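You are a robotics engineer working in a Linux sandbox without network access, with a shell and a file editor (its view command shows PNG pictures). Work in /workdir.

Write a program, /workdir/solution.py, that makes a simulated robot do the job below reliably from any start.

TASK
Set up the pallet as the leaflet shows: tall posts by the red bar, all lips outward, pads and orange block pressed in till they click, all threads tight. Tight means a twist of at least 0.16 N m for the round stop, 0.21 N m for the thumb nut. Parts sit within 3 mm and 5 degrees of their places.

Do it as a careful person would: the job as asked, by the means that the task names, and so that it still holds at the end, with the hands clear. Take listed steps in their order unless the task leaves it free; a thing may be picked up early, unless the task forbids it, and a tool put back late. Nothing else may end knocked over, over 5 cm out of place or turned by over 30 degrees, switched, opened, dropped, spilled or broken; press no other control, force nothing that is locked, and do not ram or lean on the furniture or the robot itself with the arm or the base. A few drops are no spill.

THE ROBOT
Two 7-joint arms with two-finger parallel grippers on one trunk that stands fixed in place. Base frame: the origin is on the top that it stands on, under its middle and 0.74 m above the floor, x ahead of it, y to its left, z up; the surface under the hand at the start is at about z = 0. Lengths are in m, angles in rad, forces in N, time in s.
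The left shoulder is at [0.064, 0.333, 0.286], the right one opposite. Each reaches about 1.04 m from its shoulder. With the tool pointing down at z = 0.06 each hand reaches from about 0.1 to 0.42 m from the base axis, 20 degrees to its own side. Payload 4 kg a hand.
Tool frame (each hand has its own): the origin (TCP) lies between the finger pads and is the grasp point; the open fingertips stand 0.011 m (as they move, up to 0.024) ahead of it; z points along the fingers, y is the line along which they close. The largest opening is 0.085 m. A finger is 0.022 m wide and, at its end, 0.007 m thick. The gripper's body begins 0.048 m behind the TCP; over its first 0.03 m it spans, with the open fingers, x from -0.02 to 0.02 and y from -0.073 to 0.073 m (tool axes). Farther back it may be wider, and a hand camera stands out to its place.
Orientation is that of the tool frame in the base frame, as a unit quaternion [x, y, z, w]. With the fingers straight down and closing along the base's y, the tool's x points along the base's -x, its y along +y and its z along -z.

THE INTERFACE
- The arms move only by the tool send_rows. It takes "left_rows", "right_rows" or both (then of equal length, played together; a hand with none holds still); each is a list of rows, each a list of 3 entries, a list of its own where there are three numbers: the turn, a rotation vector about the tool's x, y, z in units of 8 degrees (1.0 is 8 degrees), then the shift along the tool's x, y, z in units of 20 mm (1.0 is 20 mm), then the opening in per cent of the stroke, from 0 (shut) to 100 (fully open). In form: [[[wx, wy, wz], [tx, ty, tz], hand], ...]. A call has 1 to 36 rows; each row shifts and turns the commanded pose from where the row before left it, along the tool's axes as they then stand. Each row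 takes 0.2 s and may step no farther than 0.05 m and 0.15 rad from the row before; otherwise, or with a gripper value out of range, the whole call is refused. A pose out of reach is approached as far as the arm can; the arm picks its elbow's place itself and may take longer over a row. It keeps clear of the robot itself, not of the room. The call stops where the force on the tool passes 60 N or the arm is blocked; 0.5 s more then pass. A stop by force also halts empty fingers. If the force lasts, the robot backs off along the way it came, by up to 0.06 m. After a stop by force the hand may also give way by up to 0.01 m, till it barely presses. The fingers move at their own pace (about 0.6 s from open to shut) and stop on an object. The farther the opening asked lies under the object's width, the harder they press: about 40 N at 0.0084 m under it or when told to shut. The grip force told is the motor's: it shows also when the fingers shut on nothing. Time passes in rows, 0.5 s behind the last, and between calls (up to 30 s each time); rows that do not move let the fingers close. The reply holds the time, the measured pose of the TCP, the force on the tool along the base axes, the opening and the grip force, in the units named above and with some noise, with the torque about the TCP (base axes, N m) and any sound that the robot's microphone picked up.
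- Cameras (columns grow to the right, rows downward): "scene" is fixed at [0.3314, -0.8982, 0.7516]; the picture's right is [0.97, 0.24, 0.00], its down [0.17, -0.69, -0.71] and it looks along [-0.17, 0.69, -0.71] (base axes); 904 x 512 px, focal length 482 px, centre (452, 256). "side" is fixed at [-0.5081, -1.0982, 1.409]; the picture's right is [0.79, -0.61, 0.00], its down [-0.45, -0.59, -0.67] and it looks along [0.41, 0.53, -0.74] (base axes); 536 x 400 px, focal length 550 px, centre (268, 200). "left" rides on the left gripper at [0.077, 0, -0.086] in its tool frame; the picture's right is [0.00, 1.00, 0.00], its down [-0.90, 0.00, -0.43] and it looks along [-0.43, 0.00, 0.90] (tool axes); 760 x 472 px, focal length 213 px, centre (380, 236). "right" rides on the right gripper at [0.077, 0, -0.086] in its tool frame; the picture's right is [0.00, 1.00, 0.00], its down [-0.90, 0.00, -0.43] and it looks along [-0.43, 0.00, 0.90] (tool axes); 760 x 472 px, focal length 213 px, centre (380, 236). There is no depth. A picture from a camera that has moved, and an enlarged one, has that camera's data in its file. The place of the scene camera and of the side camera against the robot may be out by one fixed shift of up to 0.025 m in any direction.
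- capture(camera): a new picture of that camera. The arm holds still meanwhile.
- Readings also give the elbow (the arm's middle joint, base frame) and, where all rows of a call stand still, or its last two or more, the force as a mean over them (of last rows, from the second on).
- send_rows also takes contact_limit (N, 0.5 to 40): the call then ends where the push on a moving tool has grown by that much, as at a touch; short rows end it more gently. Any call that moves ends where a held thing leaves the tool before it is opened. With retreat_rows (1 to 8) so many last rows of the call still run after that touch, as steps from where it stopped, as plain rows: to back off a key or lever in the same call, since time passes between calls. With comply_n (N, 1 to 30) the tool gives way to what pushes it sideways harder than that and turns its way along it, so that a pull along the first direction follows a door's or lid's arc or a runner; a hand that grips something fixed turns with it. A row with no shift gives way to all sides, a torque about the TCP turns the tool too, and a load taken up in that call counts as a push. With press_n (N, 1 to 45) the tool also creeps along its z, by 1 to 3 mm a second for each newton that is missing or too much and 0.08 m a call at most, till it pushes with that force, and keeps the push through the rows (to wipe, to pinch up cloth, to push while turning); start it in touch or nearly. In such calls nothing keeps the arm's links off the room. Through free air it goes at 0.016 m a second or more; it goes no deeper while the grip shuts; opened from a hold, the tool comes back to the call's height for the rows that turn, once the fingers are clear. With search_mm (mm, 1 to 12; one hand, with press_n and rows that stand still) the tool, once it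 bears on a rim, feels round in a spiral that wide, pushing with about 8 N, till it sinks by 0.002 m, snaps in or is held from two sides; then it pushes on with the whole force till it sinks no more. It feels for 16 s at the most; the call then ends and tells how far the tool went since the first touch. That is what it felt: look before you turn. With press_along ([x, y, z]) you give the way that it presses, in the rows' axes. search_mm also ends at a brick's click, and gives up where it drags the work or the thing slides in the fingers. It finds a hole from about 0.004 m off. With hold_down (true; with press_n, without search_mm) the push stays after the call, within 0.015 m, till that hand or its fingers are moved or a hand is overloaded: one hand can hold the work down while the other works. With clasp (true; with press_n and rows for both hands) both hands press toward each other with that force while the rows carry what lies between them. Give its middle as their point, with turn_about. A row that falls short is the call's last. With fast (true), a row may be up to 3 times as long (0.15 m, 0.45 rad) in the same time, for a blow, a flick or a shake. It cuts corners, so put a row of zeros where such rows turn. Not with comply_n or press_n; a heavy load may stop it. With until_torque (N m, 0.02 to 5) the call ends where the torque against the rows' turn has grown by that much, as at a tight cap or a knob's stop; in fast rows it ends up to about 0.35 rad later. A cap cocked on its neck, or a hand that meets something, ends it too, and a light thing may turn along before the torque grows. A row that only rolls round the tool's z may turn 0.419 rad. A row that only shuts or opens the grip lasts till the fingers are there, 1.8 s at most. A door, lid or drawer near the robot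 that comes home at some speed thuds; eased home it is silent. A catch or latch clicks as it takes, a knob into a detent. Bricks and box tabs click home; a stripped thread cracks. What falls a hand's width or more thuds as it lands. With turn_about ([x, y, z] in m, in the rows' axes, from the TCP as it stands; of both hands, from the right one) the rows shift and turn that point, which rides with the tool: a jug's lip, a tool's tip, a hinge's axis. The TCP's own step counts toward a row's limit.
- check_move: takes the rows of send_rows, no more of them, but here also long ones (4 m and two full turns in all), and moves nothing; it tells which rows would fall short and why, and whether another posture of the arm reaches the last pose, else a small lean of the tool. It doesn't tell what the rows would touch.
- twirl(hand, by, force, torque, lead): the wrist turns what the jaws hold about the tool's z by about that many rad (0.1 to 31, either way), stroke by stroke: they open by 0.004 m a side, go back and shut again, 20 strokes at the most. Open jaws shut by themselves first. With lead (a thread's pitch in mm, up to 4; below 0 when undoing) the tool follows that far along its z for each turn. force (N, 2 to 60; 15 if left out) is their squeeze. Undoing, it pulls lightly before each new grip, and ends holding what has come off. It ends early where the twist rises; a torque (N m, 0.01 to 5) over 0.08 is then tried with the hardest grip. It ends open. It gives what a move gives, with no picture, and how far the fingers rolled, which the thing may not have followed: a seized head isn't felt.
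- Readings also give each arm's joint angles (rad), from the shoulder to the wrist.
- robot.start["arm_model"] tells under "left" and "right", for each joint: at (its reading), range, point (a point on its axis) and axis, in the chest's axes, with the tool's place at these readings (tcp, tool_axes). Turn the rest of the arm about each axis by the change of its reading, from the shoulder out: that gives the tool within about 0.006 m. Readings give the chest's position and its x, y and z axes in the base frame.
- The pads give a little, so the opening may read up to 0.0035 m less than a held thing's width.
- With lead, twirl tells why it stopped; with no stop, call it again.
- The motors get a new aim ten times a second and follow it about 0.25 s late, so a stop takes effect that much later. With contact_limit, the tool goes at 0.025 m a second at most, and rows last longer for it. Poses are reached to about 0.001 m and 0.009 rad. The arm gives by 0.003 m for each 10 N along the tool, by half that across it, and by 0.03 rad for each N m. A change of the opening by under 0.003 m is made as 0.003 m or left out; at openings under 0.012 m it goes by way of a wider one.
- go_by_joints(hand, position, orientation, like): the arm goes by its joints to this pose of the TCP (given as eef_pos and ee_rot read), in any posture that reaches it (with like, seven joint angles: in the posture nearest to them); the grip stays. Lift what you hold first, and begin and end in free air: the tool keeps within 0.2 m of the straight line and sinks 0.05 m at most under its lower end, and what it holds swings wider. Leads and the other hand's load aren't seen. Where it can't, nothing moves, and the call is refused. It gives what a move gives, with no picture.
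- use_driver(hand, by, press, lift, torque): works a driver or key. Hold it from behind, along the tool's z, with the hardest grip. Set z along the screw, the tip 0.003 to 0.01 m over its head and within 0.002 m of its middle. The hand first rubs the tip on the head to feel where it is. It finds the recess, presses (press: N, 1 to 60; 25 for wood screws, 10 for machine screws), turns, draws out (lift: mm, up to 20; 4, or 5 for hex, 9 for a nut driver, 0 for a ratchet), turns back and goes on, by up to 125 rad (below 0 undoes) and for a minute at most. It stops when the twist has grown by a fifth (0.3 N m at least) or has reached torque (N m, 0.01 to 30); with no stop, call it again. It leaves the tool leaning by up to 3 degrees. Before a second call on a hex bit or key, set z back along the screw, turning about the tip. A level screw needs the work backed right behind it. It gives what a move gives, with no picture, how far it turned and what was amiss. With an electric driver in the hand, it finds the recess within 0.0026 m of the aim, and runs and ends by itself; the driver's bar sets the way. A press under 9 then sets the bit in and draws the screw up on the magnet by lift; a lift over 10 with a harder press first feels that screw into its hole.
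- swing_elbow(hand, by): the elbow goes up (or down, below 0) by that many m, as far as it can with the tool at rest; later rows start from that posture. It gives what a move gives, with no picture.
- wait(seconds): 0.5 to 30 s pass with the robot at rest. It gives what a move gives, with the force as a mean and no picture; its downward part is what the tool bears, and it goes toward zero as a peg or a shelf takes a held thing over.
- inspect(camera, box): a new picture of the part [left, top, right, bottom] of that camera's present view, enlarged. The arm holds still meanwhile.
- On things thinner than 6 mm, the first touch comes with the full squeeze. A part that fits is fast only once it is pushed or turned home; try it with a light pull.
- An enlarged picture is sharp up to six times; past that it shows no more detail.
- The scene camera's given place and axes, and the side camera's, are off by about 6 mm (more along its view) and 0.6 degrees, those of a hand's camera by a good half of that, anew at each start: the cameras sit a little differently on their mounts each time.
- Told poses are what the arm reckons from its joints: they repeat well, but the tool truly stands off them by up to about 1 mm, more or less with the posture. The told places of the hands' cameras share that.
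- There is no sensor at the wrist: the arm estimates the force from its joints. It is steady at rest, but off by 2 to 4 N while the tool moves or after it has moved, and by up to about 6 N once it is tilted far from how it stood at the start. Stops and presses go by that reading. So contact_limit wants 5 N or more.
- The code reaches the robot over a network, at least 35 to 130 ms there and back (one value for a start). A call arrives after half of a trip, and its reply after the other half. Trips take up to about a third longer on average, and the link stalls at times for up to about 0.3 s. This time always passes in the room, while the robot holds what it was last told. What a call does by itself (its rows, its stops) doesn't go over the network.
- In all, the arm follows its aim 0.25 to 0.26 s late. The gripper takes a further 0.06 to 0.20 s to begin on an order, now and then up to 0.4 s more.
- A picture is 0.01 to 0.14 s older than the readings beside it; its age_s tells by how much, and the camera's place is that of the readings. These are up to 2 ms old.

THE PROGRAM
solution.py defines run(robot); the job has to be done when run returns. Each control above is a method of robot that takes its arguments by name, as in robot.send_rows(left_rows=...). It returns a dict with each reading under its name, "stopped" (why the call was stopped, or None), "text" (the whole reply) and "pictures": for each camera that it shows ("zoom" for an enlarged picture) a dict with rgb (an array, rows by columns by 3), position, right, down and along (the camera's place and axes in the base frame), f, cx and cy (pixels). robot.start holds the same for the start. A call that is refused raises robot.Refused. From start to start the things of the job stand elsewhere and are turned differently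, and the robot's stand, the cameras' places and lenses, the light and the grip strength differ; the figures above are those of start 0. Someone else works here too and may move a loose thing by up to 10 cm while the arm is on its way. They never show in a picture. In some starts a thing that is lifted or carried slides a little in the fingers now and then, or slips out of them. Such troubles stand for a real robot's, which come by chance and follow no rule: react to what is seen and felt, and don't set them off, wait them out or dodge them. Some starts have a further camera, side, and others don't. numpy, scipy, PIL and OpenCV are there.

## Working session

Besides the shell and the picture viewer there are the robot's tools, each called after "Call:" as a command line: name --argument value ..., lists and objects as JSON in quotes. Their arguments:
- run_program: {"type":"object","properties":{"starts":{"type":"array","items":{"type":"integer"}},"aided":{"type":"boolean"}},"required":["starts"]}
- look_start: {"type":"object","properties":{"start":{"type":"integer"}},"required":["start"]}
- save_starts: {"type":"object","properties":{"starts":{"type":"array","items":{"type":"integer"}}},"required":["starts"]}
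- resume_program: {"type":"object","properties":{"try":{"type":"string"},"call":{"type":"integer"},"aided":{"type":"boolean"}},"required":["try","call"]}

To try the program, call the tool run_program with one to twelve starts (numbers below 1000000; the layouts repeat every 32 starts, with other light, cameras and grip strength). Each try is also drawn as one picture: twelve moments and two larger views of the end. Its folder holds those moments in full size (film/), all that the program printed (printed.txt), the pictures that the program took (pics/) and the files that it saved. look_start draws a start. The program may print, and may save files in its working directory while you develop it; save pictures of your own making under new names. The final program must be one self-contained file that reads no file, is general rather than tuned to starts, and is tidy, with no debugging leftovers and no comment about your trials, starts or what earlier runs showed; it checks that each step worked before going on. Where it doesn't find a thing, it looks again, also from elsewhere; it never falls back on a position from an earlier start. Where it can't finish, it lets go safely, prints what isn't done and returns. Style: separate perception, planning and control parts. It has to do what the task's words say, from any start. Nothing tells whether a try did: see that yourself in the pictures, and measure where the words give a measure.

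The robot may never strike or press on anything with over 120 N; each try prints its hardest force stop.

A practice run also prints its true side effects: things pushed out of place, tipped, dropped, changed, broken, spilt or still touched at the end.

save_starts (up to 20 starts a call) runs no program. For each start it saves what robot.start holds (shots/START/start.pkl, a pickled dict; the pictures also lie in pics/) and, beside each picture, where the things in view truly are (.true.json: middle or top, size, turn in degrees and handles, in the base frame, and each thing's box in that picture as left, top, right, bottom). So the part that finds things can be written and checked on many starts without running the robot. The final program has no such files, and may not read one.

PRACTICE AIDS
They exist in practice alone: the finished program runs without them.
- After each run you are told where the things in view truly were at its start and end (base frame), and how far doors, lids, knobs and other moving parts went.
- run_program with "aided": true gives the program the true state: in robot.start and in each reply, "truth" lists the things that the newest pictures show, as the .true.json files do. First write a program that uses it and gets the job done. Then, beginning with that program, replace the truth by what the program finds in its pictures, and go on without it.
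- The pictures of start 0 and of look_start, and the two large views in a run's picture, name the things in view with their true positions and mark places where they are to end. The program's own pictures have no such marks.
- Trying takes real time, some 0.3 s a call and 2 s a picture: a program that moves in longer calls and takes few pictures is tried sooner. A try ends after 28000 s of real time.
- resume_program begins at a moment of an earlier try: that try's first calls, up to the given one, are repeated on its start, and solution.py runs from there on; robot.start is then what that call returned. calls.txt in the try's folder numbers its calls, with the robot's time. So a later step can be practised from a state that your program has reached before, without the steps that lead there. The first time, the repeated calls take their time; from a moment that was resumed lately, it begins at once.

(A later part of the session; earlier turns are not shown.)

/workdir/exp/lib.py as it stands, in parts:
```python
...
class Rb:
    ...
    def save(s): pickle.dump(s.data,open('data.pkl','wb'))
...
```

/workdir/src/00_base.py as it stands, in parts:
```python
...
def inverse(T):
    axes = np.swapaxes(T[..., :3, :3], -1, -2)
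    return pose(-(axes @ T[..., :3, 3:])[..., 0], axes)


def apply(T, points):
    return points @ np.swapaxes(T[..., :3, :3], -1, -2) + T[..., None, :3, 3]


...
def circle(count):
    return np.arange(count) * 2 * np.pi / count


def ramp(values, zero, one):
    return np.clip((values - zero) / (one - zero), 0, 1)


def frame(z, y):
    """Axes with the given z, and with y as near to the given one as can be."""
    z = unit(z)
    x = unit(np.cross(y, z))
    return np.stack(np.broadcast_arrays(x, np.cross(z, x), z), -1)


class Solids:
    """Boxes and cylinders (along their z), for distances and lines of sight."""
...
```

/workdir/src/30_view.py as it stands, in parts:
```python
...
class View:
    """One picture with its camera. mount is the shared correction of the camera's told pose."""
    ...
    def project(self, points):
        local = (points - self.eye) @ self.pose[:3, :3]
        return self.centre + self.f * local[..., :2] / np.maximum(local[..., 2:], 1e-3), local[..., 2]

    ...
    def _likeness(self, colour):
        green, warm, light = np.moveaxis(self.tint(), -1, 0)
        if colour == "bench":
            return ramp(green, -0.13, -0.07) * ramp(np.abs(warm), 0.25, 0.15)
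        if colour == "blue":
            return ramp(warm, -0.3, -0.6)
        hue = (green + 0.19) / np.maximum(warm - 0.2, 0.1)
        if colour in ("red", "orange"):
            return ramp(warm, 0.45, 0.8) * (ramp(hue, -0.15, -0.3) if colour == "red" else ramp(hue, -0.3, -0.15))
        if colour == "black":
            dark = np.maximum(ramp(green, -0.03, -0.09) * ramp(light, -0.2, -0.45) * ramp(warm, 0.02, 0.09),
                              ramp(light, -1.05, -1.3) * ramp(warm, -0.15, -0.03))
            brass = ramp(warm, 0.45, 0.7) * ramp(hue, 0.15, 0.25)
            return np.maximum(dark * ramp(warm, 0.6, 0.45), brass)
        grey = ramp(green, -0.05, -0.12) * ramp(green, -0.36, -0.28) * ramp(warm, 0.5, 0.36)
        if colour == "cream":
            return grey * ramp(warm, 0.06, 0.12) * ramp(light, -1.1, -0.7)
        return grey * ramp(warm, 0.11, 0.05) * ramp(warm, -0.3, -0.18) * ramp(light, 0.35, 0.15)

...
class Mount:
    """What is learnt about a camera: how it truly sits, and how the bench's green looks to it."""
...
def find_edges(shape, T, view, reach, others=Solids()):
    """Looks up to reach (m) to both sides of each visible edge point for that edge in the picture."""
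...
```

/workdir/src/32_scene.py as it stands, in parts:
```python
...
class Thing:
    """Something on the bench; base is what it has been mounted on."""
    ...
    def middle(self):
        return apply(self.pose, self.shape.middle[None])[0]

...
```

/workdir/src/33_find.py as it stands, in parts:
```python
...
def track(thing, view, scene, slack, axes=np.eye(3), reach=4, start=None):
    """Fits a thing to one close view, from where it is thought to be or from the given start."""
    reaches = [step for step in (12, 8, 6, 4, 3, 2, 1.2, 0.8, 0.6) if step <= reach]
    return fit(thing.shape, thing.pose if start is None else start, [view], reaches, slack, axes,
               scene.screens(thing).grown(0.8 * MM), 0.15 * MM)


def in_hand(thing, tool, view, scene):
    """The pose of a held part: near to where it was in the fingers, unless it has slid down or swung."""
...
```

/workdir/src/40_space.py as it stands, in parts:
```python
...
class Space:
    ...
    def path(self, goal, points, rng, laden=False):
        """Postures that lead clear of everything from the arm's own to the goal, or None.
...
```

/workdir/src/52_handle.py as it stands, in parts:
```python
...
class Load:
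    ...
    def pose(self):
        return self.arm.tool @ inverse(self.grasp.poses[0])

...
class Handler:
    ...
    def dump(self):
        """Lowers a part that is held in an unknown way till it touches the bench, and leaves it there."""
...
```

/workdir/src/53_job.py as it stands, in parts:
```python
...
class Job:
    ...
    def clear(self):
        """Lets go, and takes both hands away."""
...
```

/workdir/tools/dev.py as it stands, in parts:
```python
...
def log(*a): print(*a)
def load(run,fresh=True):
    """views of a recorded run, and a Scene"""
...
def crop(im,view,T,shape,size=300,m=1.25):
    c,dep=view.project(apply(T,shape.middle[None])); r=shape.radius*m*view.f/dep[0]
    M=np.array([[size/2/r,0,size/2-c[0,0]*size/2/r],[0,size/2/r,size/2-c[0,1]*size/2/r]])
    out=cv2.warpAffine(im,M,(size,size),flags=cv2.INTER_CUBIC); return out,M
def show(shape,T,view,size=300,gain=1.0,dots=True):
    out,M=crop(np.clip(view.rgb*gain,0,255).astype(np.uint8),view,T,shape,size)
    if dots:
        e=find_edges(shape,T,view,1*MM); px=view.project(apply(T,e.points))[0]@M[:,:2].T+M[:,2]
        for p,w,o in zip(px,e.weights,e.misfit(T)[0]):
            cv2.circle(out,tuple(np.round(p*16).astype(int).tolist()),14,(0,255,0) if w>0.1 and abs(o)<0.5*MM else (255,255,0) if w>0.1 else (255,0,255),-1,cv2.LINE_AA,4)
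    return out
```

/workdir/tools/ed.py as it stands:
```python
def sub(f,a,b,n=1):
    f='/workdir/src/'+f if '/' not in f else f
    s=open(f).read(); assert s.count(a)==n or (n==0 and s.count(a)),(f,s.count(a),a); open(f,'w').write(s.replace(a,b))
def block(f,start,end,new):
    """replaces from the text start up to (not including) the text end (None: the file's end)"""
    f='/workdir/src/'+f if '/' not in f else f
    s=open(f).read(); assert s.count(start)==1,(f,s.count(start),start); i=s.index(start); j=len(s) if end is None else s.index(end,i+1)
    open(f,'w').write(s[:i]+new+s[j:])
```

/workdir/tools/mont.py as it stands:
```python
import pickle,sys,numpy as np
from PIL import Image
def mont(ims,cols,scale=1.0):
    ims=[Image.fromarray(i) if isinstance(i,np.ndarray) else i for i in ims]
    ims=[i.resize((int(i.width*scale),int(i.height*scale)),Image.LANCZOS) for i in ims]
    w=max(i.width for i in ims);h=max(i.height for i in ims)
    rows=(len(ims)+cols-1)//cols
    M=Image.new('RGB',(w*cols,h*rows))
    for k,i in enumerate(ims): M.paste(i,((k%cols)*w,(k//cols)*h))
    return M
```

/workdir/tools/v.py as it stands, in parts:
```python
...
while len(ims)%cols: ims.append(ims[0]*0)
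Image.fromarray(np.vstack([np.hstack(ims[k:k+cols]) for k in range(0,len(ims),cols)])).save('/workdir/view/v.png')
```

```bash
cd /workdir; export PYTHONPATH=$PYTHONPATH:tools OMP_NUM_THREADS=1; cat > tools/mkhand.py <<'EOF'
"""collects in-hand pictures with their nominal grasps -> exp/inhand.pkl"""
import re,glob,pickle,os,sys,numpy as np
from scipy.spatial.transform import Rotation
out=[]
for run in sorted(sum((glob.glob('/workdir/runs/'+p) for p in sys.argv[1:]),[])):
    if not os.path.exists(run+'/rec.pkl') or not os.path.exists(run+'/log.txt'): continue
    d=pickle.load(open(run+'/rec.pkl','rb')); grasp=None; chain=None
    for line in open(run+'/log.txt'):
        m=re.search(r'plan .* grasp \[(.*?)\]\[(.*?)\]',line)
        if m:
            grasp=np.eye(4); grasp[:3,3]=np.array(m[1].split(),float)/1e3; grasp[:3,:3]=Rotation.from_euler('xyz',np.array(m[2].split(),float),degrees=True).as_matrix()
        m=re.search(r'gripped ([a-z ]+) ',line)
        if m: chain=dict(run=os.path.basename(run),kind=m[1].strip(),grasp=grasp,views=[]); out.append(chain)
        if ' taken ' in line or ' press ' in line: chain=None
        m=re.search(r'in hand ([\d.-]+) (\d+)',line)
        if m and chain: chain['views'].append((int(m[2]),d['rec'][int(m[2])]))
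out=[c for c in out if c['views'] and c['grasp'] is not None]
pickle.dump(out,open('/workdir/exp/inhand.pkl','wb'))
import collections; print(collections.Counter(c['kind'] for c in out), sum(len(c['views']) for c in out))
EOF
python3 tools/mkhand.py '022*' '023*' '025*' '021*'; ls -la exp/inhand.pkl
cat > tools/inhand.py <<'EOF'
"""inhand.py kind [run-substring] : runs in_hand over the recorded chains"""
from dev import *
import dev
chains=pickle.load(open('/workdir/exp/inhand.pkl','rb'))
def mkview(r,n):
    p=dict(r['pic']); p['rgb']=cv2.imdecode(p['rgb'],1); m=Mount(); m.error=r['mount']
    v=View(p,m,Solids(*r['screens'])); v.number=n; v.tool=r['arms'][r['camera']=='right'][1]; v.gap=r['arms'][r['camera']=='right'][2]; return v
class Sc:
    def screens(self,*a): return Solids()
if __name__=='__main__':
    notes=[]
    dev.log=lambda *a: notes.append(' '.join(map(str,a)))
    for i,c in enumerate(chains):
        if c['kind']!=sys.argv[1] or (len(sys.argv)>2 and sys.argv[2] not in c['run']): continue
        g=c['grasp']; line=f"{i} {c['run'][4:]} lean{np.degrees(np.arccos(abs(g[2,2]))):.0f}"
        for n,r in c['views']:
            v=mkview(r,n); th=Thing(c['kind'],SHAPES[c['kind']],v.tool@inverse(g)); notes.clear()
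            T,s=in_hand(th,v.tool,v,Sc()) if in_hand.__code__.co_argcount==4 else in_hand(th,v.tool,v.gap,v,Sc())
            a=apply(inverse(v.tool),th.middle[None])[0]; b=apply(inverse(v.tool)@T,th.shape.middle[None])[0]
            w=Rotation.from_matrix(v.tool[:3,:3].T@T[:3,:3]@th.pose[:3,:3].T@v.tool[:3,:3]).as_rotvec()
            d=(b-a)*1e3
            line+=f" |{n} {s:.2f} {d[0]:.1f},{d[1]:.1f},{d[2]:.1f},{np.degrees(w[1]):.0f}"+('*' if notes else '')
            g=inverse(T)@v.tool
        print(line)
EOF
time python3 tools/inhand.py pad
```

```text
Counter({'pad': 84, 'short post': 46, 'tall post': 43, 'nut': 32, 'stop': 23, 'block': 19, 'bar': 16}) 789
-rw-r--r-- 1 agent agent 103443635 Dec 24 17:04 exp/inhand.pkl
18 start32 lean0 |163 0.78 -0.5,0.4,0.0,-0* |164 0.80 -0.7,0.3,-0.0,-0* |166 0.84 -0.1,-0.0,0.0,-0
19 start32 lean0 |170 0.74 -0.6,-0.3,-0.0,0* |171 0.75 -0.4,1.5,0.0,-0* |173 0.75 0.2,0.1,0.1,-0*
20 start32 lean15 |177 0.70 -0.0,0.5,0.1,-0* |178 0.73 -1.0,-0.9,0.9,0* |180 0.76 0.0,0.2,0.0,-0*
21 start32 lean15 |184 0.73 0.1,0.2,0.1,-0* |185 0.87 -1.2,0.3,-0.1,0* |187 0.81 0.2,0.1,0.0,-0*
31 start34 lean0 |155 0.82 -0.8,0.3,-0.1,-0* |156 0.84 0.2,-0.2,0.0,-0 |158 0.83 0.3,-0.4,0.0,-0
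32 start34 lean0 |162 0.83 -0.9,1.0,-0.1,0 |163 0.79 0.0,-1.6,0.0,-0* |165 0.79 -0.3,-0.2,0.0,-0*
33 start34 lean0 |169 0.80 -1.1,0.7,-0.1,-0* |170 0.80 -0.5,-0.5,-0.0,-0* |172 0.81 0.2,-0.2,0.0,-0*
45 start35 lean0 |176 0.81 -0.2,-0.7,0.0,-0* |177 0.77 0.6,0.7,0.1,-1* |179 0.78 0.2,0.0,0.0,-0*
46 start35 lean60 |183 0.75 0.4,-0.6,4.3,-3* |184 0.72 0.0,-0.3,-0.0,-0* |186 0.66 0.3,0.3,-0.0,-0*
47 start35 lean60 |190 0.49 7.6,0.5,7.7,10* |191 0.33 0.7,-0.2,0.0,0* |193 0.45 -4.7,0.1,10.4,-19*
48 start35 lean60 |197 0.85 -0.5,0.7,-0.1,0
49 start35 lean60 |205 0.73 -0.3,-0.7,-0.0,0* |206 0.83 0.7,0.6,0.1,0
50 start35 lean45 |211 0.69 -0.9,0.5,-0.1,1* |212 0.80 0.7,-1.2,0.0,0*
51 start35 lean0 |217 0.72 0.3,0.3,0.1,-0* |218 0.80 -0.7,-0.8,-0.0,0* |220 0.78 0.2,-0.1,0.1,-0*
64 start36 lean75 |171 0.60 -5.0,0.0,-3.7,-15* |172 0.61 -0.7,-0.1,-0.1,-0*
65 start36 lean0 |177 0.80 0.5,-1.3,0.1,-0* |178 0.79 -0.7,1.6,-0.0,0* |179 0.81 -0.5,0.2,-0.0,-0* |181 0.78 0.0,-0.2,0.0,-0*
66 start36 lean0 |185 0.77 0.0,-0.7,0.0,0* |186 0.73 -1.0,0.3,-0.1,0* |188 0.77 -0.1,-0.1,0.0,-0*
67 start36 lean0 |192 0.80 -0.7,-0.8,-0.0,-0* |193 0.80 -0.2,0.9,0.0,-0* |195 0.81 0.3,-0.1,0.0,-0*
68 start36 lean75 |199 0.89 -0.3,0.1,0.0,-0 |200 0.89 -0.0,0.1,0.0,-0
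69 start36 lean45 |205 0.83 -0.5,-0.2,-0.1,0 |206 0.75 2.4,0.0,0.2,-1* |207 0.82 -0.1,0.1,0.0,0*
70 start36 lean0 |212 0.83 -0.2,1.2,0.0,-0 |213 0.80 -1.3,-0.6,-0.1,0* |215 0.83 -0.1,0.0,0.0,-0
84 start38 lean0 |195 0.80 -0.6,0.2,-0.0,-0* |196 0.82 -0.3,-0.2,-0.0,-0* |198 0.79 -0.2,-0.1,0.0,-0*
85 start38 lean45 |212 0.68 -6.7,0.0,-2.2,-7* |213 0.78 0.8,-0.3,0.1,0* |215 0.71 0.2,0.1,0.0,0*
86 start38 lean45 |219 0.76 0.6,-0.5,1.7,-3* |220 0.76 -0.4,0.2,-0.1,-0* |222 0.71 -0.5,0.2,-0.1,-0*
87 start38 lean45 |226 0.64 -1.0,-0.7,-0.1,0* |227 0.83 0.3,-0.2,0.0,0
88 start38 lean0 |232 0.69 0.1,-1.1,0.0,-0* |233 0.79 -1.0,2.3,-0.0,0* |234 0.77 0.2,0.2,0.0,-0* |236 0.80 -0.3,0.2,-0.0,-0*
101 start39 lean0 |182 0.80 -0.2,0.3,0.0,-0* |183 0.78 -0.6,-0.2,-0.0,-0* |185 0.85 -0.1,0.1,0.0,-1
102 start39 lean0 |189 0.82 -0.6,0.0,-0.0,-0* |190 0.82 0.8,-0.1,0.1,-1 |192 0.84 0.0,0.1,0.0,-0
103 start39 lean0 |196 0.78 -0.0,0.2,0.0,-0* |197 0.79 -0.1,0.3,0.0,-0* |199 0.77 0.1,-0.3,0.0,-0*
104 start39 lean30 |203 0.68 -0.2,0.3,0.0,-0* |204 0.72 0.5,-0.6,0.1,-1* |206 0.56 0.2,-0.1,0.1,0*
114 start40 lean0 |161 0.84 -0.9,0.6,-0.1,-0 |162 0.83 -0.1,0.2,-0.0,-0 |164 0.85 -0.3,-0.1,-0.1,-0
115 start40 lean15 |168 0.89 6.1,0.8,10.5,13* |169 0.90 0.5,-1.7,0.0,1 |170 0.91 0.4,-0.3,0.0,0 |172 0.52 -0.5,0.0,-0.0,0*
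116 start40 lean15 |176 0.84 -0.9,-0.1,-0.0,-0 |177 0.80 0.5,-0.5,0.1,-0* |179 0.68 -0.2,-0.1,0.0,-0*
126 start42 lean0 |156 0.72 0.3,-0.3,0.1,-0* |157 0.75 0.1,-0.2,0.1,-0* |159 0.76 -0.2,-0.4,0.0,-0*
127 start42 lean0 |163 0.76 0.3,0.3,0.1,-0* |164 0.78 0.6,0.4,0.1,-1* |166 0.74 0.1,-0.3,0.0,-0*
128 start42 lean0 |170 0.80 0.1,0.6,0.1,-1* |171 0.74 -0.6,-0.9,-0.0,-0* |173 0.74 0.3,-0.5,0.1,-0*
129 start42 lean60 |184 0.87 -2.4,-0.5,1.2,1*
130 start42 lean60 |192 0.76 -0.7,0.7,-0.1,0* |193 0.57 0.1,0.2,0.0,-0* |194 0.74 -3.0,-1.2,3.4,-15*
131 start42 lean45 |199 0.80 -1.0,0.6,-0.1,0* |200 0.82 1.1,0.2,0.1,-0*
132 start42 lean0 |205 0.70 0.4,-0.2,0.0,-1* |206 0.76 -0.9,-0.3,-0.0,-0* |208 0.78 -0.3,-0.2,0.0,-0*
134 start24 lean90 |89 0.87 -1.1,0.7,-0.1,0 |90 0.88 -1.0,-1.9,-0.1,0 |91 0.87 -0.0,0.1,0.0,-0
135 start24 lean90 |96 0.83 0.5,-1.2,0.1,-0 |97 0.87 -0.5,0.1,0.1,0 |98 0.88 -0.1,0.0,0.1,0
137 start34 lean30 |97 0.90 -1.9,0.7,-0.2,-0* |98 0.65 0.2,-1.2,0.0,-0*
138 start34 lean0 |106 0.62 -0.2,-0.3,-0.0,-0* |107 0.80 0.7,-0.5,0.1,-0* |108 0.81 -0.0,0.1,0.0,-0*
140 start4 lean90 |97 0.88 -0.6,0.6,-0.0,0 |98 0.89 -0.7,-0.3,-0.1,0
141 start4 lean90 |103 0.83 -0.0,-0.0,0.1,0 |104 0.79 -0.3,-0.5,0.1,-0* |105 0.80 0.0,-0.1,0.1,-0*
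143 start40 lean45 |88 0.80 -2.0,0.3,-0.1,0* |89 0.78 1.4,0.7,0.1,-1* |90 0.79 -0.0,0.1,0.0,-0*
153 start13 lean0 |156 0.85 -0.6,0.3,-0.0,-0 |157 0.86 0.9,-0.4,0.1,-1 |159 0.82 0.5,0.0,0.0,-0*
154 start13 lean15 |163 0.86 2.8,0.4,10.2,-0* |164 0.85 -1.0,-0.4,-0.1,0
155 start13 lean0 |169 0.84 -1.1,-0.3,-0.1,-0 |170 0.87 -0.2,-0.3,-0.0,-0 |172 0.84 -0.3,0.4,-0.0,-0
156 start13 lean15 |176 0.83 0.0,-0.7,1.7,-1* |177 0.51 -0.2,1.2,-0.0,0* |178 0.59 0.0,0.4,0.0,0*
157 start13 lean0 |190 0.65 0.6,-0.1,0.0,-0* |191 0.30 -1.0,1.1,-0.1,-0* |192 0.41 -0.1,0.3,-0.0,0* |194 0.44 0.2,-0.3,0.0,0*
169 start14 lean0 |169 0.81 0.3,-1.1,0.1,-0* |170 0.79 -0.2,1.7,1.4,-0* |171 0.81 -0.1,0.2,0.0,-0* |173 0.80 0.1,-0.3,0.1,0*
170 start14 lean0 |177 0.83 -0.3,0.7,2.4,-0* |178 0.83 0.0,-0.2,0.0,-0
171 start14 lean0 |183 0.80 0.2,1.2,0.1,-0* |184 0.85 0.8,-0.7,0.1,-1 |186 0.86 0.2,-0.2,0.0,-0
172 start14 lean15 |190 0.77 -0.5,0.1,-0.1,0* |191 0.66 -0.4,0.0,-0.1,0* |193 0.61 0.1,0.3,-0.0,0*
173 start14 lean15 |197 0.72 0.5,0.6,0.1,-0* |198 0.70 0.5,-5.7,0.3,0* |199 0.65 -0.0,0.3,-0.0,0* |200 0.63 0.0,-0.1,0.0,0*
183 start15 lean0 |153 0.77 0.3,0.6,0.1,-0* |154 0.72 0.6,-1.0,0.1,-1* |156 0.73 0.2,0.2,0.0,-0*
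184 start15 lean0 |160 0.75 -0.0,-1.1,0.1,-0* |161 0.74 -1.1,1.5,-0.0,0* |162 0.73 -0.2,-0.1,0.0,-0* |164 0.75 0.1,0.2,0.0,-0*
185 start15 lean0 |168 0.81 -0.0,0.6,0.0,-0* |169 0.73 -0.0,-0.9,0.0,-0* |171 0.81 -0.1,0.0,0.0,-0*
186 start15 lean0 |175 0.79 -1.0,-0.6,-0.1,-0* |176 0.79 0.1,0.2,0.1,-0* |178 0.80 0.2,0.1,0.0,-0*
199 start16 lean0 |185 0.77 -1.0,-0.4,-0.1,0* |186 0.75 -0.1,0.5,0.0,-0* |188 0.73 -0.4,0.6,-0.0,-0*
200 start16 lean0 |192 0.78 -0.0,-0.8,0.0,-0* |193 0.83 0.2,0.1,0.1,-0 |195 0.81 0.2,0.3,0.1,-0*
201 start16 lean15 |199 0.78 0.7,0.6,0.1,-1* |200 0.76 -0.9,-1.3,-0.0,-0* |201 0.76 -0.3,-0.3,0.0,-0* |203 0.64 0.0,0.3,0.1,0*
202 start16 lean15 |207 0.49 -0.7,0.3,-0.0,-0* |208 0.77 -0.1,-0.1,0.0,-1* |210 0.78 -0.2,-0.0,0.0,-0*
214 start18 lean0 |166 0.78 0.3,-0.3,0.1,-0* |167 0.73 -0.7,-0.1,-0.0,-0* |169 0.74 0.3,-0.3,0.1,-0*
215 start18 lean0 |173 0.82 -0.7,-0.2,-0.0,-0* |174 0.78 0.3,0.0,0.1,-0* |176 0.78 -0.1,-0.6,0.0,-0*
216 start18 lean0 |180 0.78 -0.1,-0.7,0.0,-0* |181 0.71 -0.1,0.4,0.0,-0* |183 0.73 -0.1,-0.3,0.0,-0*
217 start18 lean30 |187 0.86 -0.4,1.4,0.0,0 |188 0.80 -0.7,-1.6,-0.0,-0* |189 0.57 -0.3,0.2,-0.0,0*
218 start18 lean0 |194 0.82 -0.1,0.0,0.0,-0* |195 0.78 -2.0,-0.2,-0.1,0* |196 0.79 -0.2,-0.2,0.0,-0* |198 0.80 0.3,-0.1,0.0,-1*
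229 start19 lean0 |187 0.77 -0.5,-1.1,-0.0,0* |188 0.75 -0.3,1.1,0.0,0* |190 0.74 -0.3,0.3,0.0,-0*
230 start19 lean15 |194 0.37 -7.3,-0.1,4.3,-13* |195 0.36 -0.4,-0.3,-0.0,-0* |196 0.34 -0.4,-0.2,-0.0,-0* |198 0.30 -0.1,0.3,-0.0,0*
231 start19 lean15 |202 0.82 -1.0,0.4,-0.1,-0 |203 0.80 1.4,0.0,0.1,-1* |204 0.83 0.1,-0.0,0.0,-0
232 start19 lean30 |213 0.81 -3.6,1.0,7.0,-3* |214 0.81 -1.1,-1.4,-0.1,1* |215 0.80 -0.3,-0.2,-0.0,1* |217 0.87 0.4,0.5,0.0,0
244 start20 lean0 |177 0.77 0.5,0.9,0.1,-0* |178 0.82 -0.8,-0.3,-0.0,-0* |180 0.80 -0.2,0.1,0.0,-0*
245 start20 lean0 |184 0.73 0.1,1.2,0.1,-0* |185 0.75 0.7,-1.3,0.1,-0* |187 0.81 0.2,-0.0,0.1,-0*
246 start20 lean0 |194 0.83 -0.9,0.7,-0.1,-0 |195 0.80 -0.3,-1.6,-0.0,-0* |197 0.78 -0.4,-0.3,-0.0,-0*
247 start20 lean45 |212 0.71 -0.2,1.2,0.0,1* |213 0.78 -2.3,-1.5,1.7,4* |214 0.82 0.1,-0.4,0.0,-1
248 start20 lean90 |219 0.88 -0.7,1.5,2.2,-1* |220 0.85 0.8,-1.1,0.1,-0 |221 0.85 -0.0,-0.0,0.1,-0
249 start20 lean0 |230 0.79 -0.8,0.8,-0.0,0* |231 0.77 -0.7,-2.2,-0.0,0* |232 0.83 -0.2,0.0,0.0,-0 |234 0.83 -0.2,-0.4,0.0,-0
259 start21 lean0 |157 0.79 -0.4,0.3,-0.0,0* |158 0.83 -0.8,0.3,-0.1,0 |160 0.80 -0.1,0.5,0.0,-0*
260 start21 lean0 |164 0.78 -0.7,0.5,-0.0,-0* |165 0.81 -1.0,-0.1,-0.0,-0* |167 0.76 -0.0,0.2,0.0,-0*
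261 start21 lean0 |171 0.74 -0.2,-0.7,0.0,-0* |172 0.76 0.8,-0.4,0.1,-1* |174 0.81 0.2,0.1,0.0,-0*
262 start21 lean15 |178 0.84 -0.3,0.8,0.0,-0 |179 0.82 -1.2,-1.2,2.5,0* |180 0.85 -0.3,-0.1,-0.0,-0 |182 0.78 -0.1,-0.1,-0.0,-0*
real	0m14.931s
user	0m14.399s
sys	0m0.383s
```

```bash
cd /workdir; export PYTHONPATH=$PYTHONPATH:tools OMP_NUM_THREADS=1; cat > tools/inshow.py <<'EOF'
"""inshow.py i:j ... : nominal, and fitted pose on the j-th view of chain i"""
from inhand import *
from PIL import Image
ims=[]
for a in sys.argv[1:]:
    i,j=map(int,a.split(':')); c=chains[i]; g=c['grasp']
    for n,r in c['views'][:j+1]:
        v=mkview(r,n); th=Thing(c['kind'],SHAPES[c['kind']],v.tool@inverse(g))
        T,s=in_hand(th,v.tool,v,Sc()) if in_hand.__code__.co_argcount==4 else in_hand(th,v.tool,v.gap,v,Sc())
        g=inverse(T)@v.tool
    im=show(th.shape,T,v,340,1.6); out,M=crop(v.rgb,v,T,th.shape,340)
    e=find_edges(th.shape,th.pose,v,MM); px=v.project(apply(th.pose,e.points))[0]@M[:,:2].T+M[:,2]
    for p in px: cv2.circle(im,tuple(np.round(p*16).astype(int).tolist()),10,(255,60,60),-1,cv2.LINE_AA,4)
    cv2.putText(im,f'{a} {s:.2f}',(3,14),0,0.5,(255,255,0),1,cv2.LINE_AA); ims.append(im)
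while len(ims)%4: ims.append(ims[0]*0)
Image.fromarray(np.vstack([np.hstack(ims[k:k+4]) for k in range(0,len(ims),4)])).save('/workdir/view/v.png')
EOF
python3 tools/inshow.py 232:0 232:3 173:1 47:0 115:0 154:0 85:0 64:0 157:1 202:0 46:0 156:1
```

```text
  firm 0.51 0.5 slid 0.81 [-6.4 -2.4 -4.2]
  firm 0.51 0.5 slid 0.81 [-6.4 -2.4 -4.2]
  firm 0.81 1.1 slid 0.82 [ 0.1 -1.4  1.1]
  firm 0.8 0.3 slid 0.85 [ 0.  -0.2  0.3]
  firm 0.72 0.5 slid 0.77 [-0.4 -0.1 -1.7]
  firm 0.61 0.5 slid 0.7 [-0.8  0.3 -5.7]
  firm 0.2 0.2 slid 0.49 [ 4.3 -2.9 -9.1]
  firm 0.4 0.5 slid 0.89 [  0.9   0.2 -12.3]
  firm 0.34 0.2 slid 0.86 [ -0.2  -0.3 -10.5]
  firm 0.29 0.1 slid 0.68 [-0.2  7.2  0.5]
  firm 0.2 0.3 slid 0.6 [-4.9  0.3  3.2]
  firm 0.65 0.6 slid 0.65 [ 0.2 -0.1 -0.8]
  firm 0.3 1.0 slid 0.32 [-0.9 -6.2 -6.9]
  firm 0.49 0.7 slid 0.49 [-1.1 -6.9 -4.5]
  firm 0.52 0.3 slid 0.75 [ 0.2  0.7 -4.4]
  firm 0.73 0.8 slid 0.83 [ 0.7  0.5 -1.7]
  firm 0.51 0.2 slid 0.55 [-0.7 -7.5 -6.2]
```

View /workdir/view/v.png

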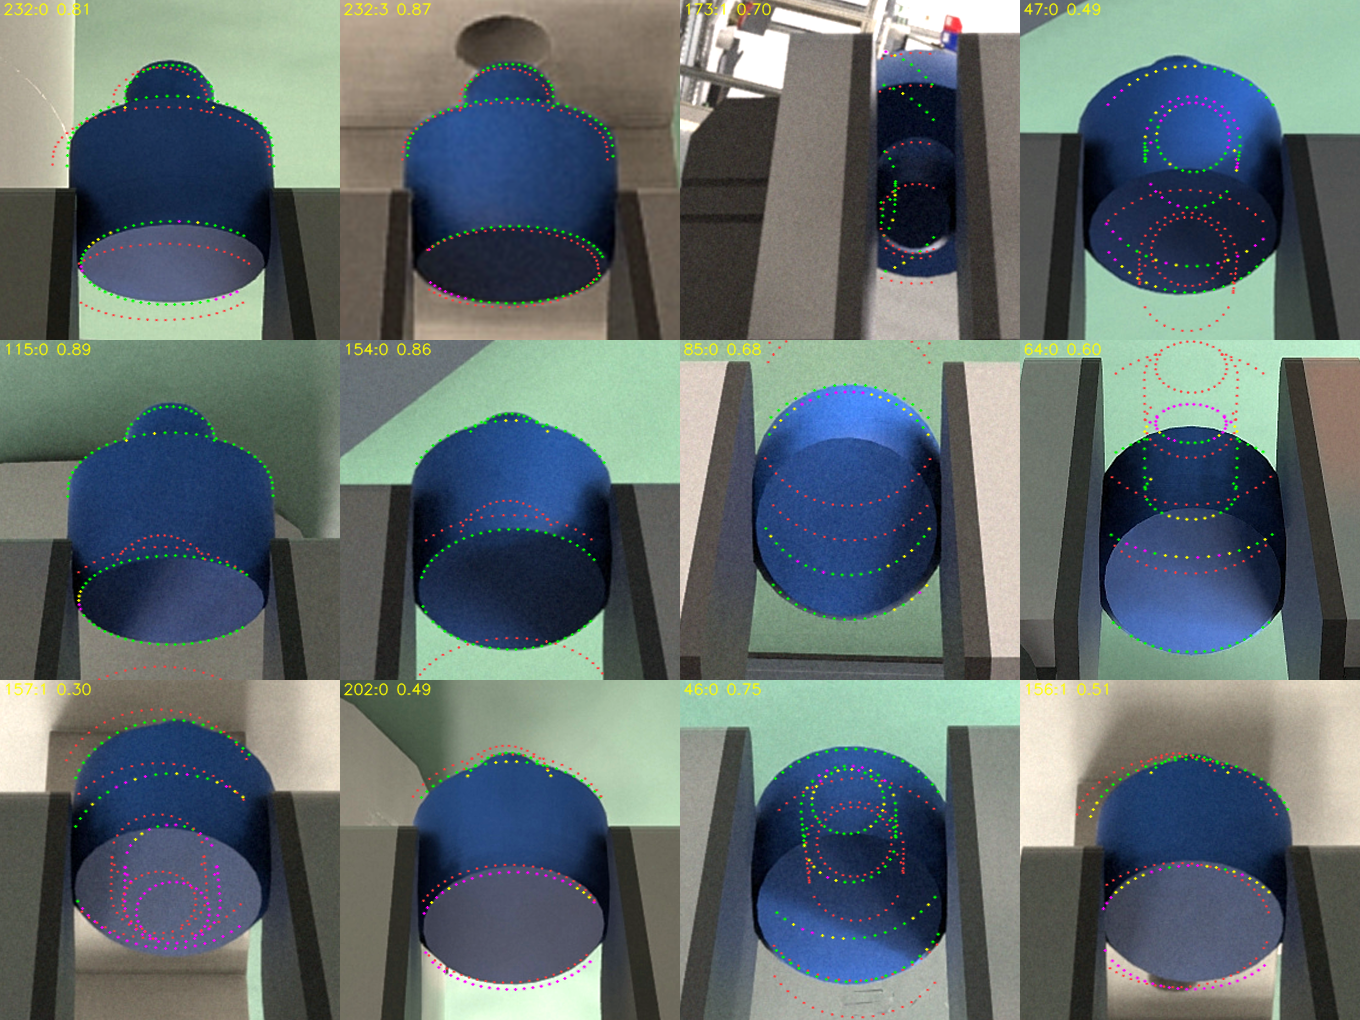

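```bash
cd /workdir; export PYTHONPATH=$PYTHONPATH:tools OMP_NUM_THREADS=1; python3 - <<'EOF'
s=open('/workdir/tools/mkhand.py').read()
s=s.replace("m=re.search(r'plan .* grasp \\[(.*?)\\]\\[(.*?)\\]',line)\n        if m:\n","m=re.search(r'plan .* grasp \\[(.*?)\\]\\[(.*?)\\]',line)\n        if ' confirm ' in line or 'TROUBLE' in line: least=999\n        if m and float(re.search(r'cost ([\\d.]+)',line)[1])<least:\n            least=float(re.search(r'cost ([\\d.]+)',line)[1])\n")
s=s.replace("grasp=None; chain=None","grasp=None; chain=None; least=999")
open('/workdir/tools/mkhand.py','w').write(s)
from ed import *
sub('30_view.py','''            return ramp(warm, -0.3, -0.6)
''','''            return np.maximum(ramp(warm, -0.3, -0.6), 0.45 * ramp(warm, -0.1, -0.19) * ramp(green, -0.15, -0.21))
''')
EOF
python3 tools/mkhand.py '022*' '023*' '025*' '021*'
cat > /tmp/free.py <<'EOF'
from inhand import *
kind=sys.argv[1]; rows=[]
for i,c in enumerate(chains):
    if c['kind']!=kind: continue
    g=c['grasp']; line=f"{i} {c['run'][4:]} lean{np.degrees(np.arccos(abs(g[2,2]))):.0f}"
    for n,r in c['views']:
        v=mkview(r,n); th=Thing(c['kind'],SHAPES[c['kind']],v.tool@inverse(g))
        ax=frame(th.middle-v.eye,v.tool[:3,1])
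        T,s=track(th,v,Sc(),(2*MM,2*MM,10*MM,0.03,0.2,0.03),ax,3)
        d=(apply(T,th.shape.middle[None])[0]-th.middle)@ax*1e3
        w=Rotation.from_matrix(ax.T@T[:3,:3]@th.pose[:3,:3].T@ax).as_rotvec()
        line+=f" |{n} {s:.2f} {d[0]:.1f},{d[1]:.1f},{d[2]:.1f},{np.degrees(w[1]):.0f}"; rows.append([s,*d,np.degrees(w[1])])
    if len(sys.argv)>2: print(line)
rows=np.array(rows); print(kind,len(rows),'pct 5,16,50,84,95\n',np.percentile(rows,[5,16,50,84,95],axis=0).round(2))
EOF
python3 /tmp/free.py pad v | cut -c1-150
```

```text
Counter({'pad': 84, 'short post': 46, 'tall post': 43, 'nut': 32, 'stop': 23, 'block': 19, 'bar': 16}) 789
18 start32 lean0 |163 0.85 -0.5,0.4,3.3,-1 |164 0.86 -1.1,0.5,4.0,-1 |166 0.85 -1.1,0.6,2.5,-2
19 start32 lean0 |170 0.87 -0.6,-0.4,4.0,-1 |171 0.84 -0.8,1.3,3.9,-1 |173 0.85 -0.7,1.0,4.2,-1
20 start32 lean15 |177 0.85 0.0,0.3,3.5,-1 |178 0.83 -0.4,-0.6,4.3,-1 |180 0.79 -0.2,-0.3,2.7,-1
21 start32 lean15 |184 0.85 0.1,0.2,2.9,-1 |185 0.89 -1.1,0.5,1.5,-1 |187 0.86 -0.8,0.7,0.1,-1
31 start34 lean0 |155 0.83 -0.8,0.3,1.4,-2 |156 0.85 -0.5,0.2,1.0,-1 |158 0.84 -0.3,-0.3,0.8,-1
32 start34 lean0 |162 0.87 -0.9,0.9,2.2,-1 |163 0.85 -0.8,-0.8,2.7,-2 |165 0.87 -1.1,-0.8,2.8,-1
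33 start34 lean0 |169 0.82 -1.1,0.7,2.4,-2 |170 0.84 -1.5,0.2,2.8,-1 |172 0.80 -1.2,0.1,1.5,-2
45 start35 lean0 |176 0.83 -0.1,-0.7,2.5,-1 |177 0.84 0.6,0.0,2.6,-1 |179 0.81 0.7,0.0,2.3,-2
46 start35 lean0 |183 0.87 -0.5,-0.5,2.8,-1 |184 0.86 -0.6,-0.9,2.9,-1 |186 0.87 -0.3,-0.5,2.0,-1
47 start35 lean15 |190 0.86 -0.2,-0.5,2.5,-1 |191 0.87 -0.2,-0.1,2.8,-1 |193 0.83 -0.2,-0.3,2.7,-1
48 start35 lean60 |197 0.66 1.0,0.6,7.4,-17
49 start35 lean60 |205 0.71 2.1,-0.7,19.6,-16 |206 0.90 0.5,-0.0,0.8,1
50 start35 lean45 |211 0.89 -0.8,0.5,-0.1,1 |212 0.87 0.0,-0.9,-1.4,3
51 start35 lean0 |217 0.86 0.3,0.4,3.6,-1 |218 0.87 -0.4,-0.4,3.6,-1 |220 0.86 -0.1,-0.5,3.0,-2
64 start36 lean0 |171 0.86 -0.6,0.1,2.4,-2 |172 0.84 -1.2,-0.1,3.2,-1
65 start36 lean0 |177 0.86 0.4,-1.3,2.6,-2 |178 0.86 -0.2,0.3,3.0,-2 |179 0.84 -0.6,0.3,3.2,-2 |181 0.82 -0.5,0.1,3.0,-2
66 start36 lean0 |185 0.83 0.1,-0.8,1.7,0 |186 0.77 -1.0,-0.1,2.2,-0 |188 0.79 -1.0,-0.4,2.1,-0
67 start36 lean0 |192 0.83 -0.6,-0.7,2.0,-1 |193 0.86 -0.8,0.2,2.4,-1 |195 0.84 -0.5,0.0,0.8,-2
68 start36 lean75 |199 0.91 -0.3,0.1,1.4,-0 |200 0.91 -0.3,0.2,1.6,-0
69 start36 lean45 |205 0.86 -0.4,-0.2,-0.7,1 |206 0.85 2.1,-0.3,0.4,2 |207 0.85 1.8,-0.1,0.5,2
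70 start36 lean0 |212 0.86 -0.2,1.0,2.8,-1 |213 0.86 -1.4,0.3,3.8,-1 |215 0.87 -1.4,0.5,2.5,-2
84 start38 lean0 |195 0.85 -0.7,0.1,2.6,-2 |196 0.83 -0.9,-0.2,2.2,-1 |198 0.82 -1.0,-0.2,2.2,-2
85 start38 lean15 |212 0.82 0.2,-0.2,4.1,-1 |213 0.89 0.8,-0.3,1.0,-1 |215 0.87 1.0,-0.2,1.2,-2
86 start38 lean15 |219 0.88 -0.3,-0.7,3.2,-1 |220 0.87 -0.6,-0.1,3.2,-1 |222 0.88 -1.0,-0.0,4.1,-1
87 start38 lean45 |226 0.77 -0.8,-0.8,2.6,0 |227 0.85 -0.5,-0.9,1.2,1
88 start38 lean0 |232 0.81 0.1,-1.5,3.1,-2 |233 0.86 -0.8,1.1,3.5,-1 |234 0.86 -0.6,1.1,3.5,-1 |236 0.83 -1.0,1.2,2.3,-1
101 start39 lean0 |182 0.84 -0.3,0.3,2.0,-3 |183 0.83 -0.8,-0.0,2.1,-3 |185 0.86 -0.8,0.2,1.1,-3
102 start39 lean0 |189 0.85 -0.6,-0.0,2.4,-2 |190 0.85 0.2,-0.1,1.9,-2 |192 0.85 0.2,0.0,0.8,-2
103 start39 lean0 |196 0.85 -0.0,0.1,2.3,-1 |197 0.87 -0.1,0.5,2.6,-1 |199 0.83 0.0,0.1,1.7,-2
104 start39 lean30 |203 0.90 0.1,0.3,4.6,-0 |204 0.91 0.6,-0.4,3.9,-0 |206 0.64 0.5,-0.4,2.8,-0
114 start40 lean0 |161 0.87 -0.9,0.6,0.9,-1 |162 0.85 -0.9,0.8,0.9,-1 |164 0.86 -1.2,0.7,-0.2,-1
115 start40 lean30 |168 0.91 -0.2,0.8,4.4,-1 |169 0.90 0.2,-1.0,4.1,-0 |170 0.92 0.6,-1.3,4.3,-1 |172 0.57 -0.2,-1.3,5.4,6
116 start40 lean15 |176 0.86 -0.8,-0.1,2.4,-0 |177 0.85 -0.2,-0.6,2.0,-0 |179 0.77 -0.3,-0.8,2.6,-1
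126 start42 lean0 |156 0.85 0.3,-0.3,3.3,-1 |157 0.84 0.4,-0.3,3.3,-1 |159 0.83 0.2,-0.6,3.9,-1
127 start42 lean0 |163 0.82 0.3,0.1,2.8,-3 |164 0.83 0.8,0.5,2.1,-3 |166 0.78 0.7,-0.1,1.5,-6
128 start42 lean0 |170 0.85 0.1,0.6,3.0,-2 |171 0.83 -0.4,-0.3,3.8,-1 |173 0.81 -0.0,-0.6,3.8,-1
129 start42 lean60 |184 0.78 -0.1,-0.5,5.5,-15
130 start42 lean60 |192 0.76 1.5,0.8,19.9,-15 |193 0.81 0.2,-0.9,22.7,-14 |194 0.81 0.1,-0.8,22.8,-15
131 start42 lean45 |199 0.88 -1.0,0.7,-0.0,1 |200 0.83 0.2,0.9,0.0,1
132 start42 lean0 |205 0.82 0.6,-0.2,3.1,-1 |206 0.84 -0.4,-0.4,3.6,-1 |208 0.83 -0.7,-0.7,2.6,-1
134 start24 lean90 |89 0.88 -0.9,0.7,1.4,-0 |90 0.87 -1.8,-1.3,1.6,0 |91 0.87 -1.7,-1.1,1.6,0
135 start24 lean90 |96 0.92 0.7,-1.2,3.0,1 |97 0.94 0.2,-1.1,2.9,1 |98 0.93 0.2,-1.1,2.9,1
137 start34 lean30 |97 0.91 -1.8,0.7,1.0,-1 |98 0.71 -1.1,-0.6,4.5,1
138 start34 lean0 |106 0.80 -0.3,-0.7,-0.1,-1 |107 0.82 0.5,-0.9,0.7,-1 |108 0.81 0.6,-0.8,2.8,0
140 start4 lean90 |97 0.90 -0.5,0.6,1.1,0 |98 0.89 -1.1,0.2,1.1,0
141 start4 lean90 |103 0.88 0.1,-0.0,2.3,2 |104 0.87 -0.0,-0.6,3.5,2 |105 0.88 0.1,-0.7,3.5,2
143 start40 lean45 |88 0.89 -1.4,0.3,4.9,3 |89 0.88 -0.2,0.9,3.7,-0 |90 0.89 -0.2,1.0,3.8,0
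153 start13 lean0 |156 0.85 -0.6,0.3,1.1,-1 |157 0.87 0.2,-0.1,0.3,-1 |159 0.85 0.6,-0.1,-0.6,-2
154 start13 lean15 |163 0.87 -0.2,0.3,3.6,-0 |164 0.87 -1.1,-0.2,5.4,-0
155 start13 lean0 |169 0.86 -1.0,-0.2,1.7,-1 |170 0.88 -1.1,-0.6,1.8,-2 |172 0.86 -1.4,-0.1,0.6,-2
156 start13 lean15 |176 0.87 0.9,-0.7,3.8,-1 |177 0.85 1.1,0.7,6.0,-1 |178 0.85 1.1,1.0,5.9,-1
157 start13 lean15 |190 0.85 0.5,-0.1,3.0,-2 |191 0.83 -0.9,1.0,4.0,-2 |192 0.83 -1.0,1.3,3.2,-2 |194 0.78 -0.7,0.7,3.7,-2
169 start14 lean0 |169 0.89 0.3,-1.1,3.1,-2 |170 0.86 0.9,0.7,3.0,-1 |171 0.84 0.8,0.7,3.0,-1 |173 0.85 0.9,0.3,3.6,-1
170 start14 lean0 |177 0.86 1.0,0.8,3.3,-1 |178 0.85 1.2,0.5,3.5,-1
171 start14 lean0 |183 0.87 0.1,1.2,2.3,-2 |184 0.88 0.9,0.4,1.2,-2 |186 0.88 1.0,0.3,-0.2,-2
172 start14 lean15 |190 0.85 0.1,0.1,3.2,-1 |191 0.83 -0.1,0.5,3.3,-1 |193 0.79 0.2,0.5,4.1,-1
173 start14 lean15 |197 0.74 -0.3,0.5,0.1,14 |198 0.73 0.8,-0.3,2.4,0 |199 0.79 0.9,1.2,2.5,-1 |200 0.78 0.9,1.0,1.8,-1
183 start15 lean0 |153 0.84 0.4,0.6,3.3,-1 |154 0.84 1.1,-0.5,2.9,-1 |156 0.80 1.3,-0.2,2.8,-1
184 start15 lean0 |160 0.86 0.0,-1.0,4.1,-1 |161 0.86 -1.1,0.5,4.4,-1 |162 0.84 -1.1,0.1,4.5,-1 |164 0.83 -0.9,0.4,3.6,-1
185 start15 lean0 |168 0.84 0.0,0.6,2.8,-1 |169 0.85 0.1,-0.4,3.2,-1 |171 0.82 -0.1,-0.3,1.5,-1
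186 start15 lean0 |175 0.86 -1.0,-0.6,2.8,-1 |176 0.85 -0.8,-0.3,3.1,-1 |178 0.86 -0.6,-0.2,1.8,-1
199 start16 lean0 |185 0.84 -1.1,-0.3,2.3,-2 |186 0.80 -1.1,0.2,2.5,-2 |188 0.78 -1.4,0.8,2.6,-2
200 start16 lean0 |192 0.86 -0.1,-0.7,2.9,-2 |193 0.86 0.1,-0.5,2.2,-2 |195 0.84 0.3,-0.2,2.4,-2
201 start16 lean15 |199 0.87 0.7,0.6,3.3,-1 |200 0.86 -0.1,-0.8,4.0,-1 |201 0.86 -0.3,-0.9,4.1,-1 |203 0.79 -0.2,-0.5,4.9,-1
202 start16 lean15 |207 0.84 -0.4,0.4,3.9,-1 |208 0.84 -0.6,0.3,3.9,-1 |210 0.84 -0.9,0.2,3.7,-1
214 start18 lean0 |166 0.85 0.4,-0.4,2.7,-1 |167 0.83 -0.2,-0.4,3.3,-1 |169 0.82 0.1,-0.7,3.6,-1
215 start18 lean0 |173 0.83 -0.7,-0.2,2.3,-1 |174 0.84 -0.3,-0.2,2.5,-1 |176 0.82 -0.4,-0.7,2.8,-1
216 start18 lean0 |180 0.84 -0.0,-0.8,2.7,-2 |181 0.83 -0.0,-0.3,3.1,-1 |183 0.81 -0.1,-0.6,3.4,-1
217 start18 lean30 |187 0.90 -0.4,1.4,2.4,-0 |188 0.91 -1.0,-0.3,3.0,-0 |189 0.77 -1.2,0.0,3.7,-1
218 start18 lean0 |194 0.84 -0.1,0.0,2.8,-2 |195 0.85 -2.1,-0.1,3.9,-2 |196 0.86 -2.0,-0.3,4.0,-2 |198 0.85 -1.8,-0.4,2.6,-2
229 start19 lean0 |187 0.86 -0.6,-1.0,3.4,-1 |188 0.87 -0.8,0.3,3.6,-1 |190 0.85 -1.1,0.4,4.0,-2
230 start19 lean0 |194 0.79 0.0,1.0,2.2,5 |195 0.83 -1.3,-0.6,3.8,-0 |196 0.86 -1.3,-0.5,4.3,-1 |198 0.86 -1.1,-0.4,3.5,-2
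231 start19 lean15 |202 0.88 -0.9,0.5,1.4,-1 |203 0.88 0.6,0.5,1.8,-1 |204 0.89 0.6,0.5,1.9,-1
232 start19 lean30 |213 0.91 1.0,0.8,7.9,-1 |214 0.91 -0.1,-0.7,8.6,-1 |215 0.92 -0.4,-0.9,8.5,-1 |217 0.93 -0.0,-0.4,6.7,-1
244 start20 lean0 |177 0.88 0.5,0.8,3.0,-1 |178 0.88 -0.3,0.4,3.1,-2 |180 0.88 -0.4,0.4,3.5,-2
245 start20 lean0 |184 0.87 0.1,1.1,3.7,-2 |185 0.86 0.8,-0.3,2.8,-1 |187 0.87 1.0,-0.1,2.0,-2
246 start20 lean0 |194 0.83 -0.9,0.7,1.6,-1 |195 0.84 -1.1,-1.1,2.2,-2 |197 0.81 -1.5,-1.2,1.5,-2
247 start20 lean45 |212 0.77 -0.1,1.3,3.3,1 |213 0.75 -1.1,-0.5,3.6,0 |214 0.77 -1.0,-0.8,3.2,0
248 start20 lean90 |219 0.90 0.6,1.5,3.7,-1 |220 0.90 1.5,0.3,4.0,-0 |221 0.91 1.5,0.3,4.1,0
249 start20 lean0 |230 0.88 -0.8,0.7,3.3,-1 |231 0.87 -1.3,-1.5,3.7,-1 |232 0.89 -1.4,-1.2,3.7,-1 |234 0.86 -1.5,-1.5,2.9,-1
259 start21 lean0 |157 0.83 -0.4,0.3,1.6,-1 |158 0.86 -1.1,0.5,2.1,-2 |160 0.82 -1.2,0.9,2.1,-3
260 start21 lean0 |164 0.86 -0.7,0.4,3.1,-1 |165 0.87 -1.6,0.2,3.6,-1 |167 0.84 -1.5,0.5,3.5,-1
261 start21 lean0 |171 0.84 -0.2,-0.6,3.9,-2 |172 0.84 0.6,-1.0,2.9,-2 |174 0.84 0.8,-1.0,1.1,-3
262 start21 lean15 |178 0.86 -0.2,0.8,1.8,-1 |179 0.85 0.3,-0.5,3.5,-1 |180 0.86 0.1,-0.5,3.9,-1 |182 0.79 -0.0,-0.7,2.5,-1
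pad 251 pct 5,16,50,84,95
 [[ 0.77 -1.41 -1.07  0.43 -2.7 ]
 [ 0.82 -1.09 -0.7   1.53 -1.73]
 [ 0.85 -0.26 -0.07  2.88 -1.16]
 [ 0.88  0.57  0.68  3.93 -0.27]
 [ 0.91  1.    1.01  5.43  1.24]]
```

```bash
cd /workdir; export PYTHONPATH=$PYTHONPATH:tools OMP_NUM_THREADS=1; for k in block bar nut stop "tall post" "short post"; do python3 /tmp/free.py "$k"; done; python3 tools/lg.py '025_start1*' -a | grep -E "calibrated" | cut -c1-150
```

```text
block 64 pct 5,16,50,84,95
 [[ 0.85 -0.58 -0.99 -0.7  -1.02]
 [ 0.9  -0.36 -0.66 -0.17 -0.62]
 [ 0.91  0.15  0.23  0.83  0.09]
 [ 0.92  1.17  0.66  1.76  1.14]
 [ 0.93  2.13  1.11  2.42  2.43]]
bar 48 pct 5,16,50,84,95
 [[ 0.94 -1.07 -1.05 -0.24 -0.77]
 [ 0.94 -0.53 -0.71 -0.02 -0.67]
 [ 0.95  0.11 -0.03  0.62 -0.37]
 [ 0.95  0.66  0.51  1.56  0.05]
 [ 0.96  1.18  1.07  2.32  0.16]]
nut 100 pct 5,16,50,84,95
 [[ 0.84 -1.18 -0.86 -0.85 -0.97]
 [ 0.88 -0.75 -0.55 -0.47 -0.56]
 [ 0.91 -0.12 -0.11  0.33 -0.23]
 [ 0.92  0.27  0.63  1.53  0.06]
 [ 0.92  0.83  0.88  2.04  0.24]]
stop 67 pct 5,16,50,84,95
 [[ 0.76 -1.35 -0.94 -0.92 -0.74]
 [ 0.81 -0.9  -0.57 -0.52 -0.52]
 [ 0.92 -0.12  0.01  0.49 -0.03]
 [ 0.94  0.54  0.81  1.99  0.49]
 [ 0.95  0.85  1.09  3.21  1.05]]
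tall post 123 pct 5,16,50,84,95
 [[ 0.77 -1.03 -0.72 -0.96 -0.89]
 [ 0.87 -0.6  -0.5  -0.41 -0.37]
 [ 0.92  0.07 -0.02  0.56  0.25]
 [ 0.94  0.76  0.51  1.47  0.65]
 [ 0.95  1.29  0.92  2.23  0.82]]
short post 136 pct 5,16,50,84,95
 [[ 0.7  -1.84 -0.96 -1.37 -1.32]
 [ 0.85 -0.92 -0.63 -0.6  -0.65]
 [ 0.91 -0.11  0.07  0.51  0.42]
 [ 0.93  0.57  0.8   1.68  0.94]
 [ 0.94  1.7   1.    2.55  1.7 ]]
90 calibrated [255.5 -150.6 26.3][-0. -0. -16.1] 0.96 [-2.7 -1. 2.9 1.5 4.9 4.2]
122 calibrated [254.9 -148.6 26.7][-0. 0. -15.9] 0.97 [-0. -2.8 7.4 1. 3. -2.8]
86 calibrated [290.3 99.8 26.8][-0. -0.1 -89.9] 0.96 [-0.6 -4.1 5.4 1.6 -0.1 4.2]
115 calibrated [289.9 99.5 25.6][-0. -0.1 -89.9] 0.93 [0.2 -0.6 6.2 2.2 1.6 5.6]
91 calibrated [319.5 215.4 26.4][-0.1 0.1 -100.] 0.96 [2.1 0.9 -1.2 -3.5 2.5 -6.8]
123 calibrated [321.5 215.8 26.2][-0. 0.1 -100.1] 0.96 [3.9 0.1 -7.5 0.1 0. -1.7]
82 calibrated [298. -20. 26.4][-0.1 0. 84.] 0.95 [-1.5 -1.5 1. 3.1 -8.6 4.9]
115 calibrated [297.9 -18.5 26.3][-0. 0. 83.9] 0.96 [-2.7 -3.4 -1.7 -9.2 4.1 -0.1]
106 calibrated [235.6 98.1 26.8][0. -0. 165.3] 0.98 [2. 0.7 3.4 -0.6 0.2 -1.5]
133 calibrated [236.5 99.1 26.4][0. -0. 165.1] 0.97 [0.4 0.3 -7. -1.3 3.4 2.3]
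99 calibrated [215.7 -92.4 26.2][-0. -0. 89.8] 0.94 [1.6 0.1 9. 4. 5.3 -5.]
134 calibrated [217.5 -93.5 25.8][-0.1 0. 89.8] 0.96 [-4.1 -7.5 -7.4 -2. -2.5 0.1]
```

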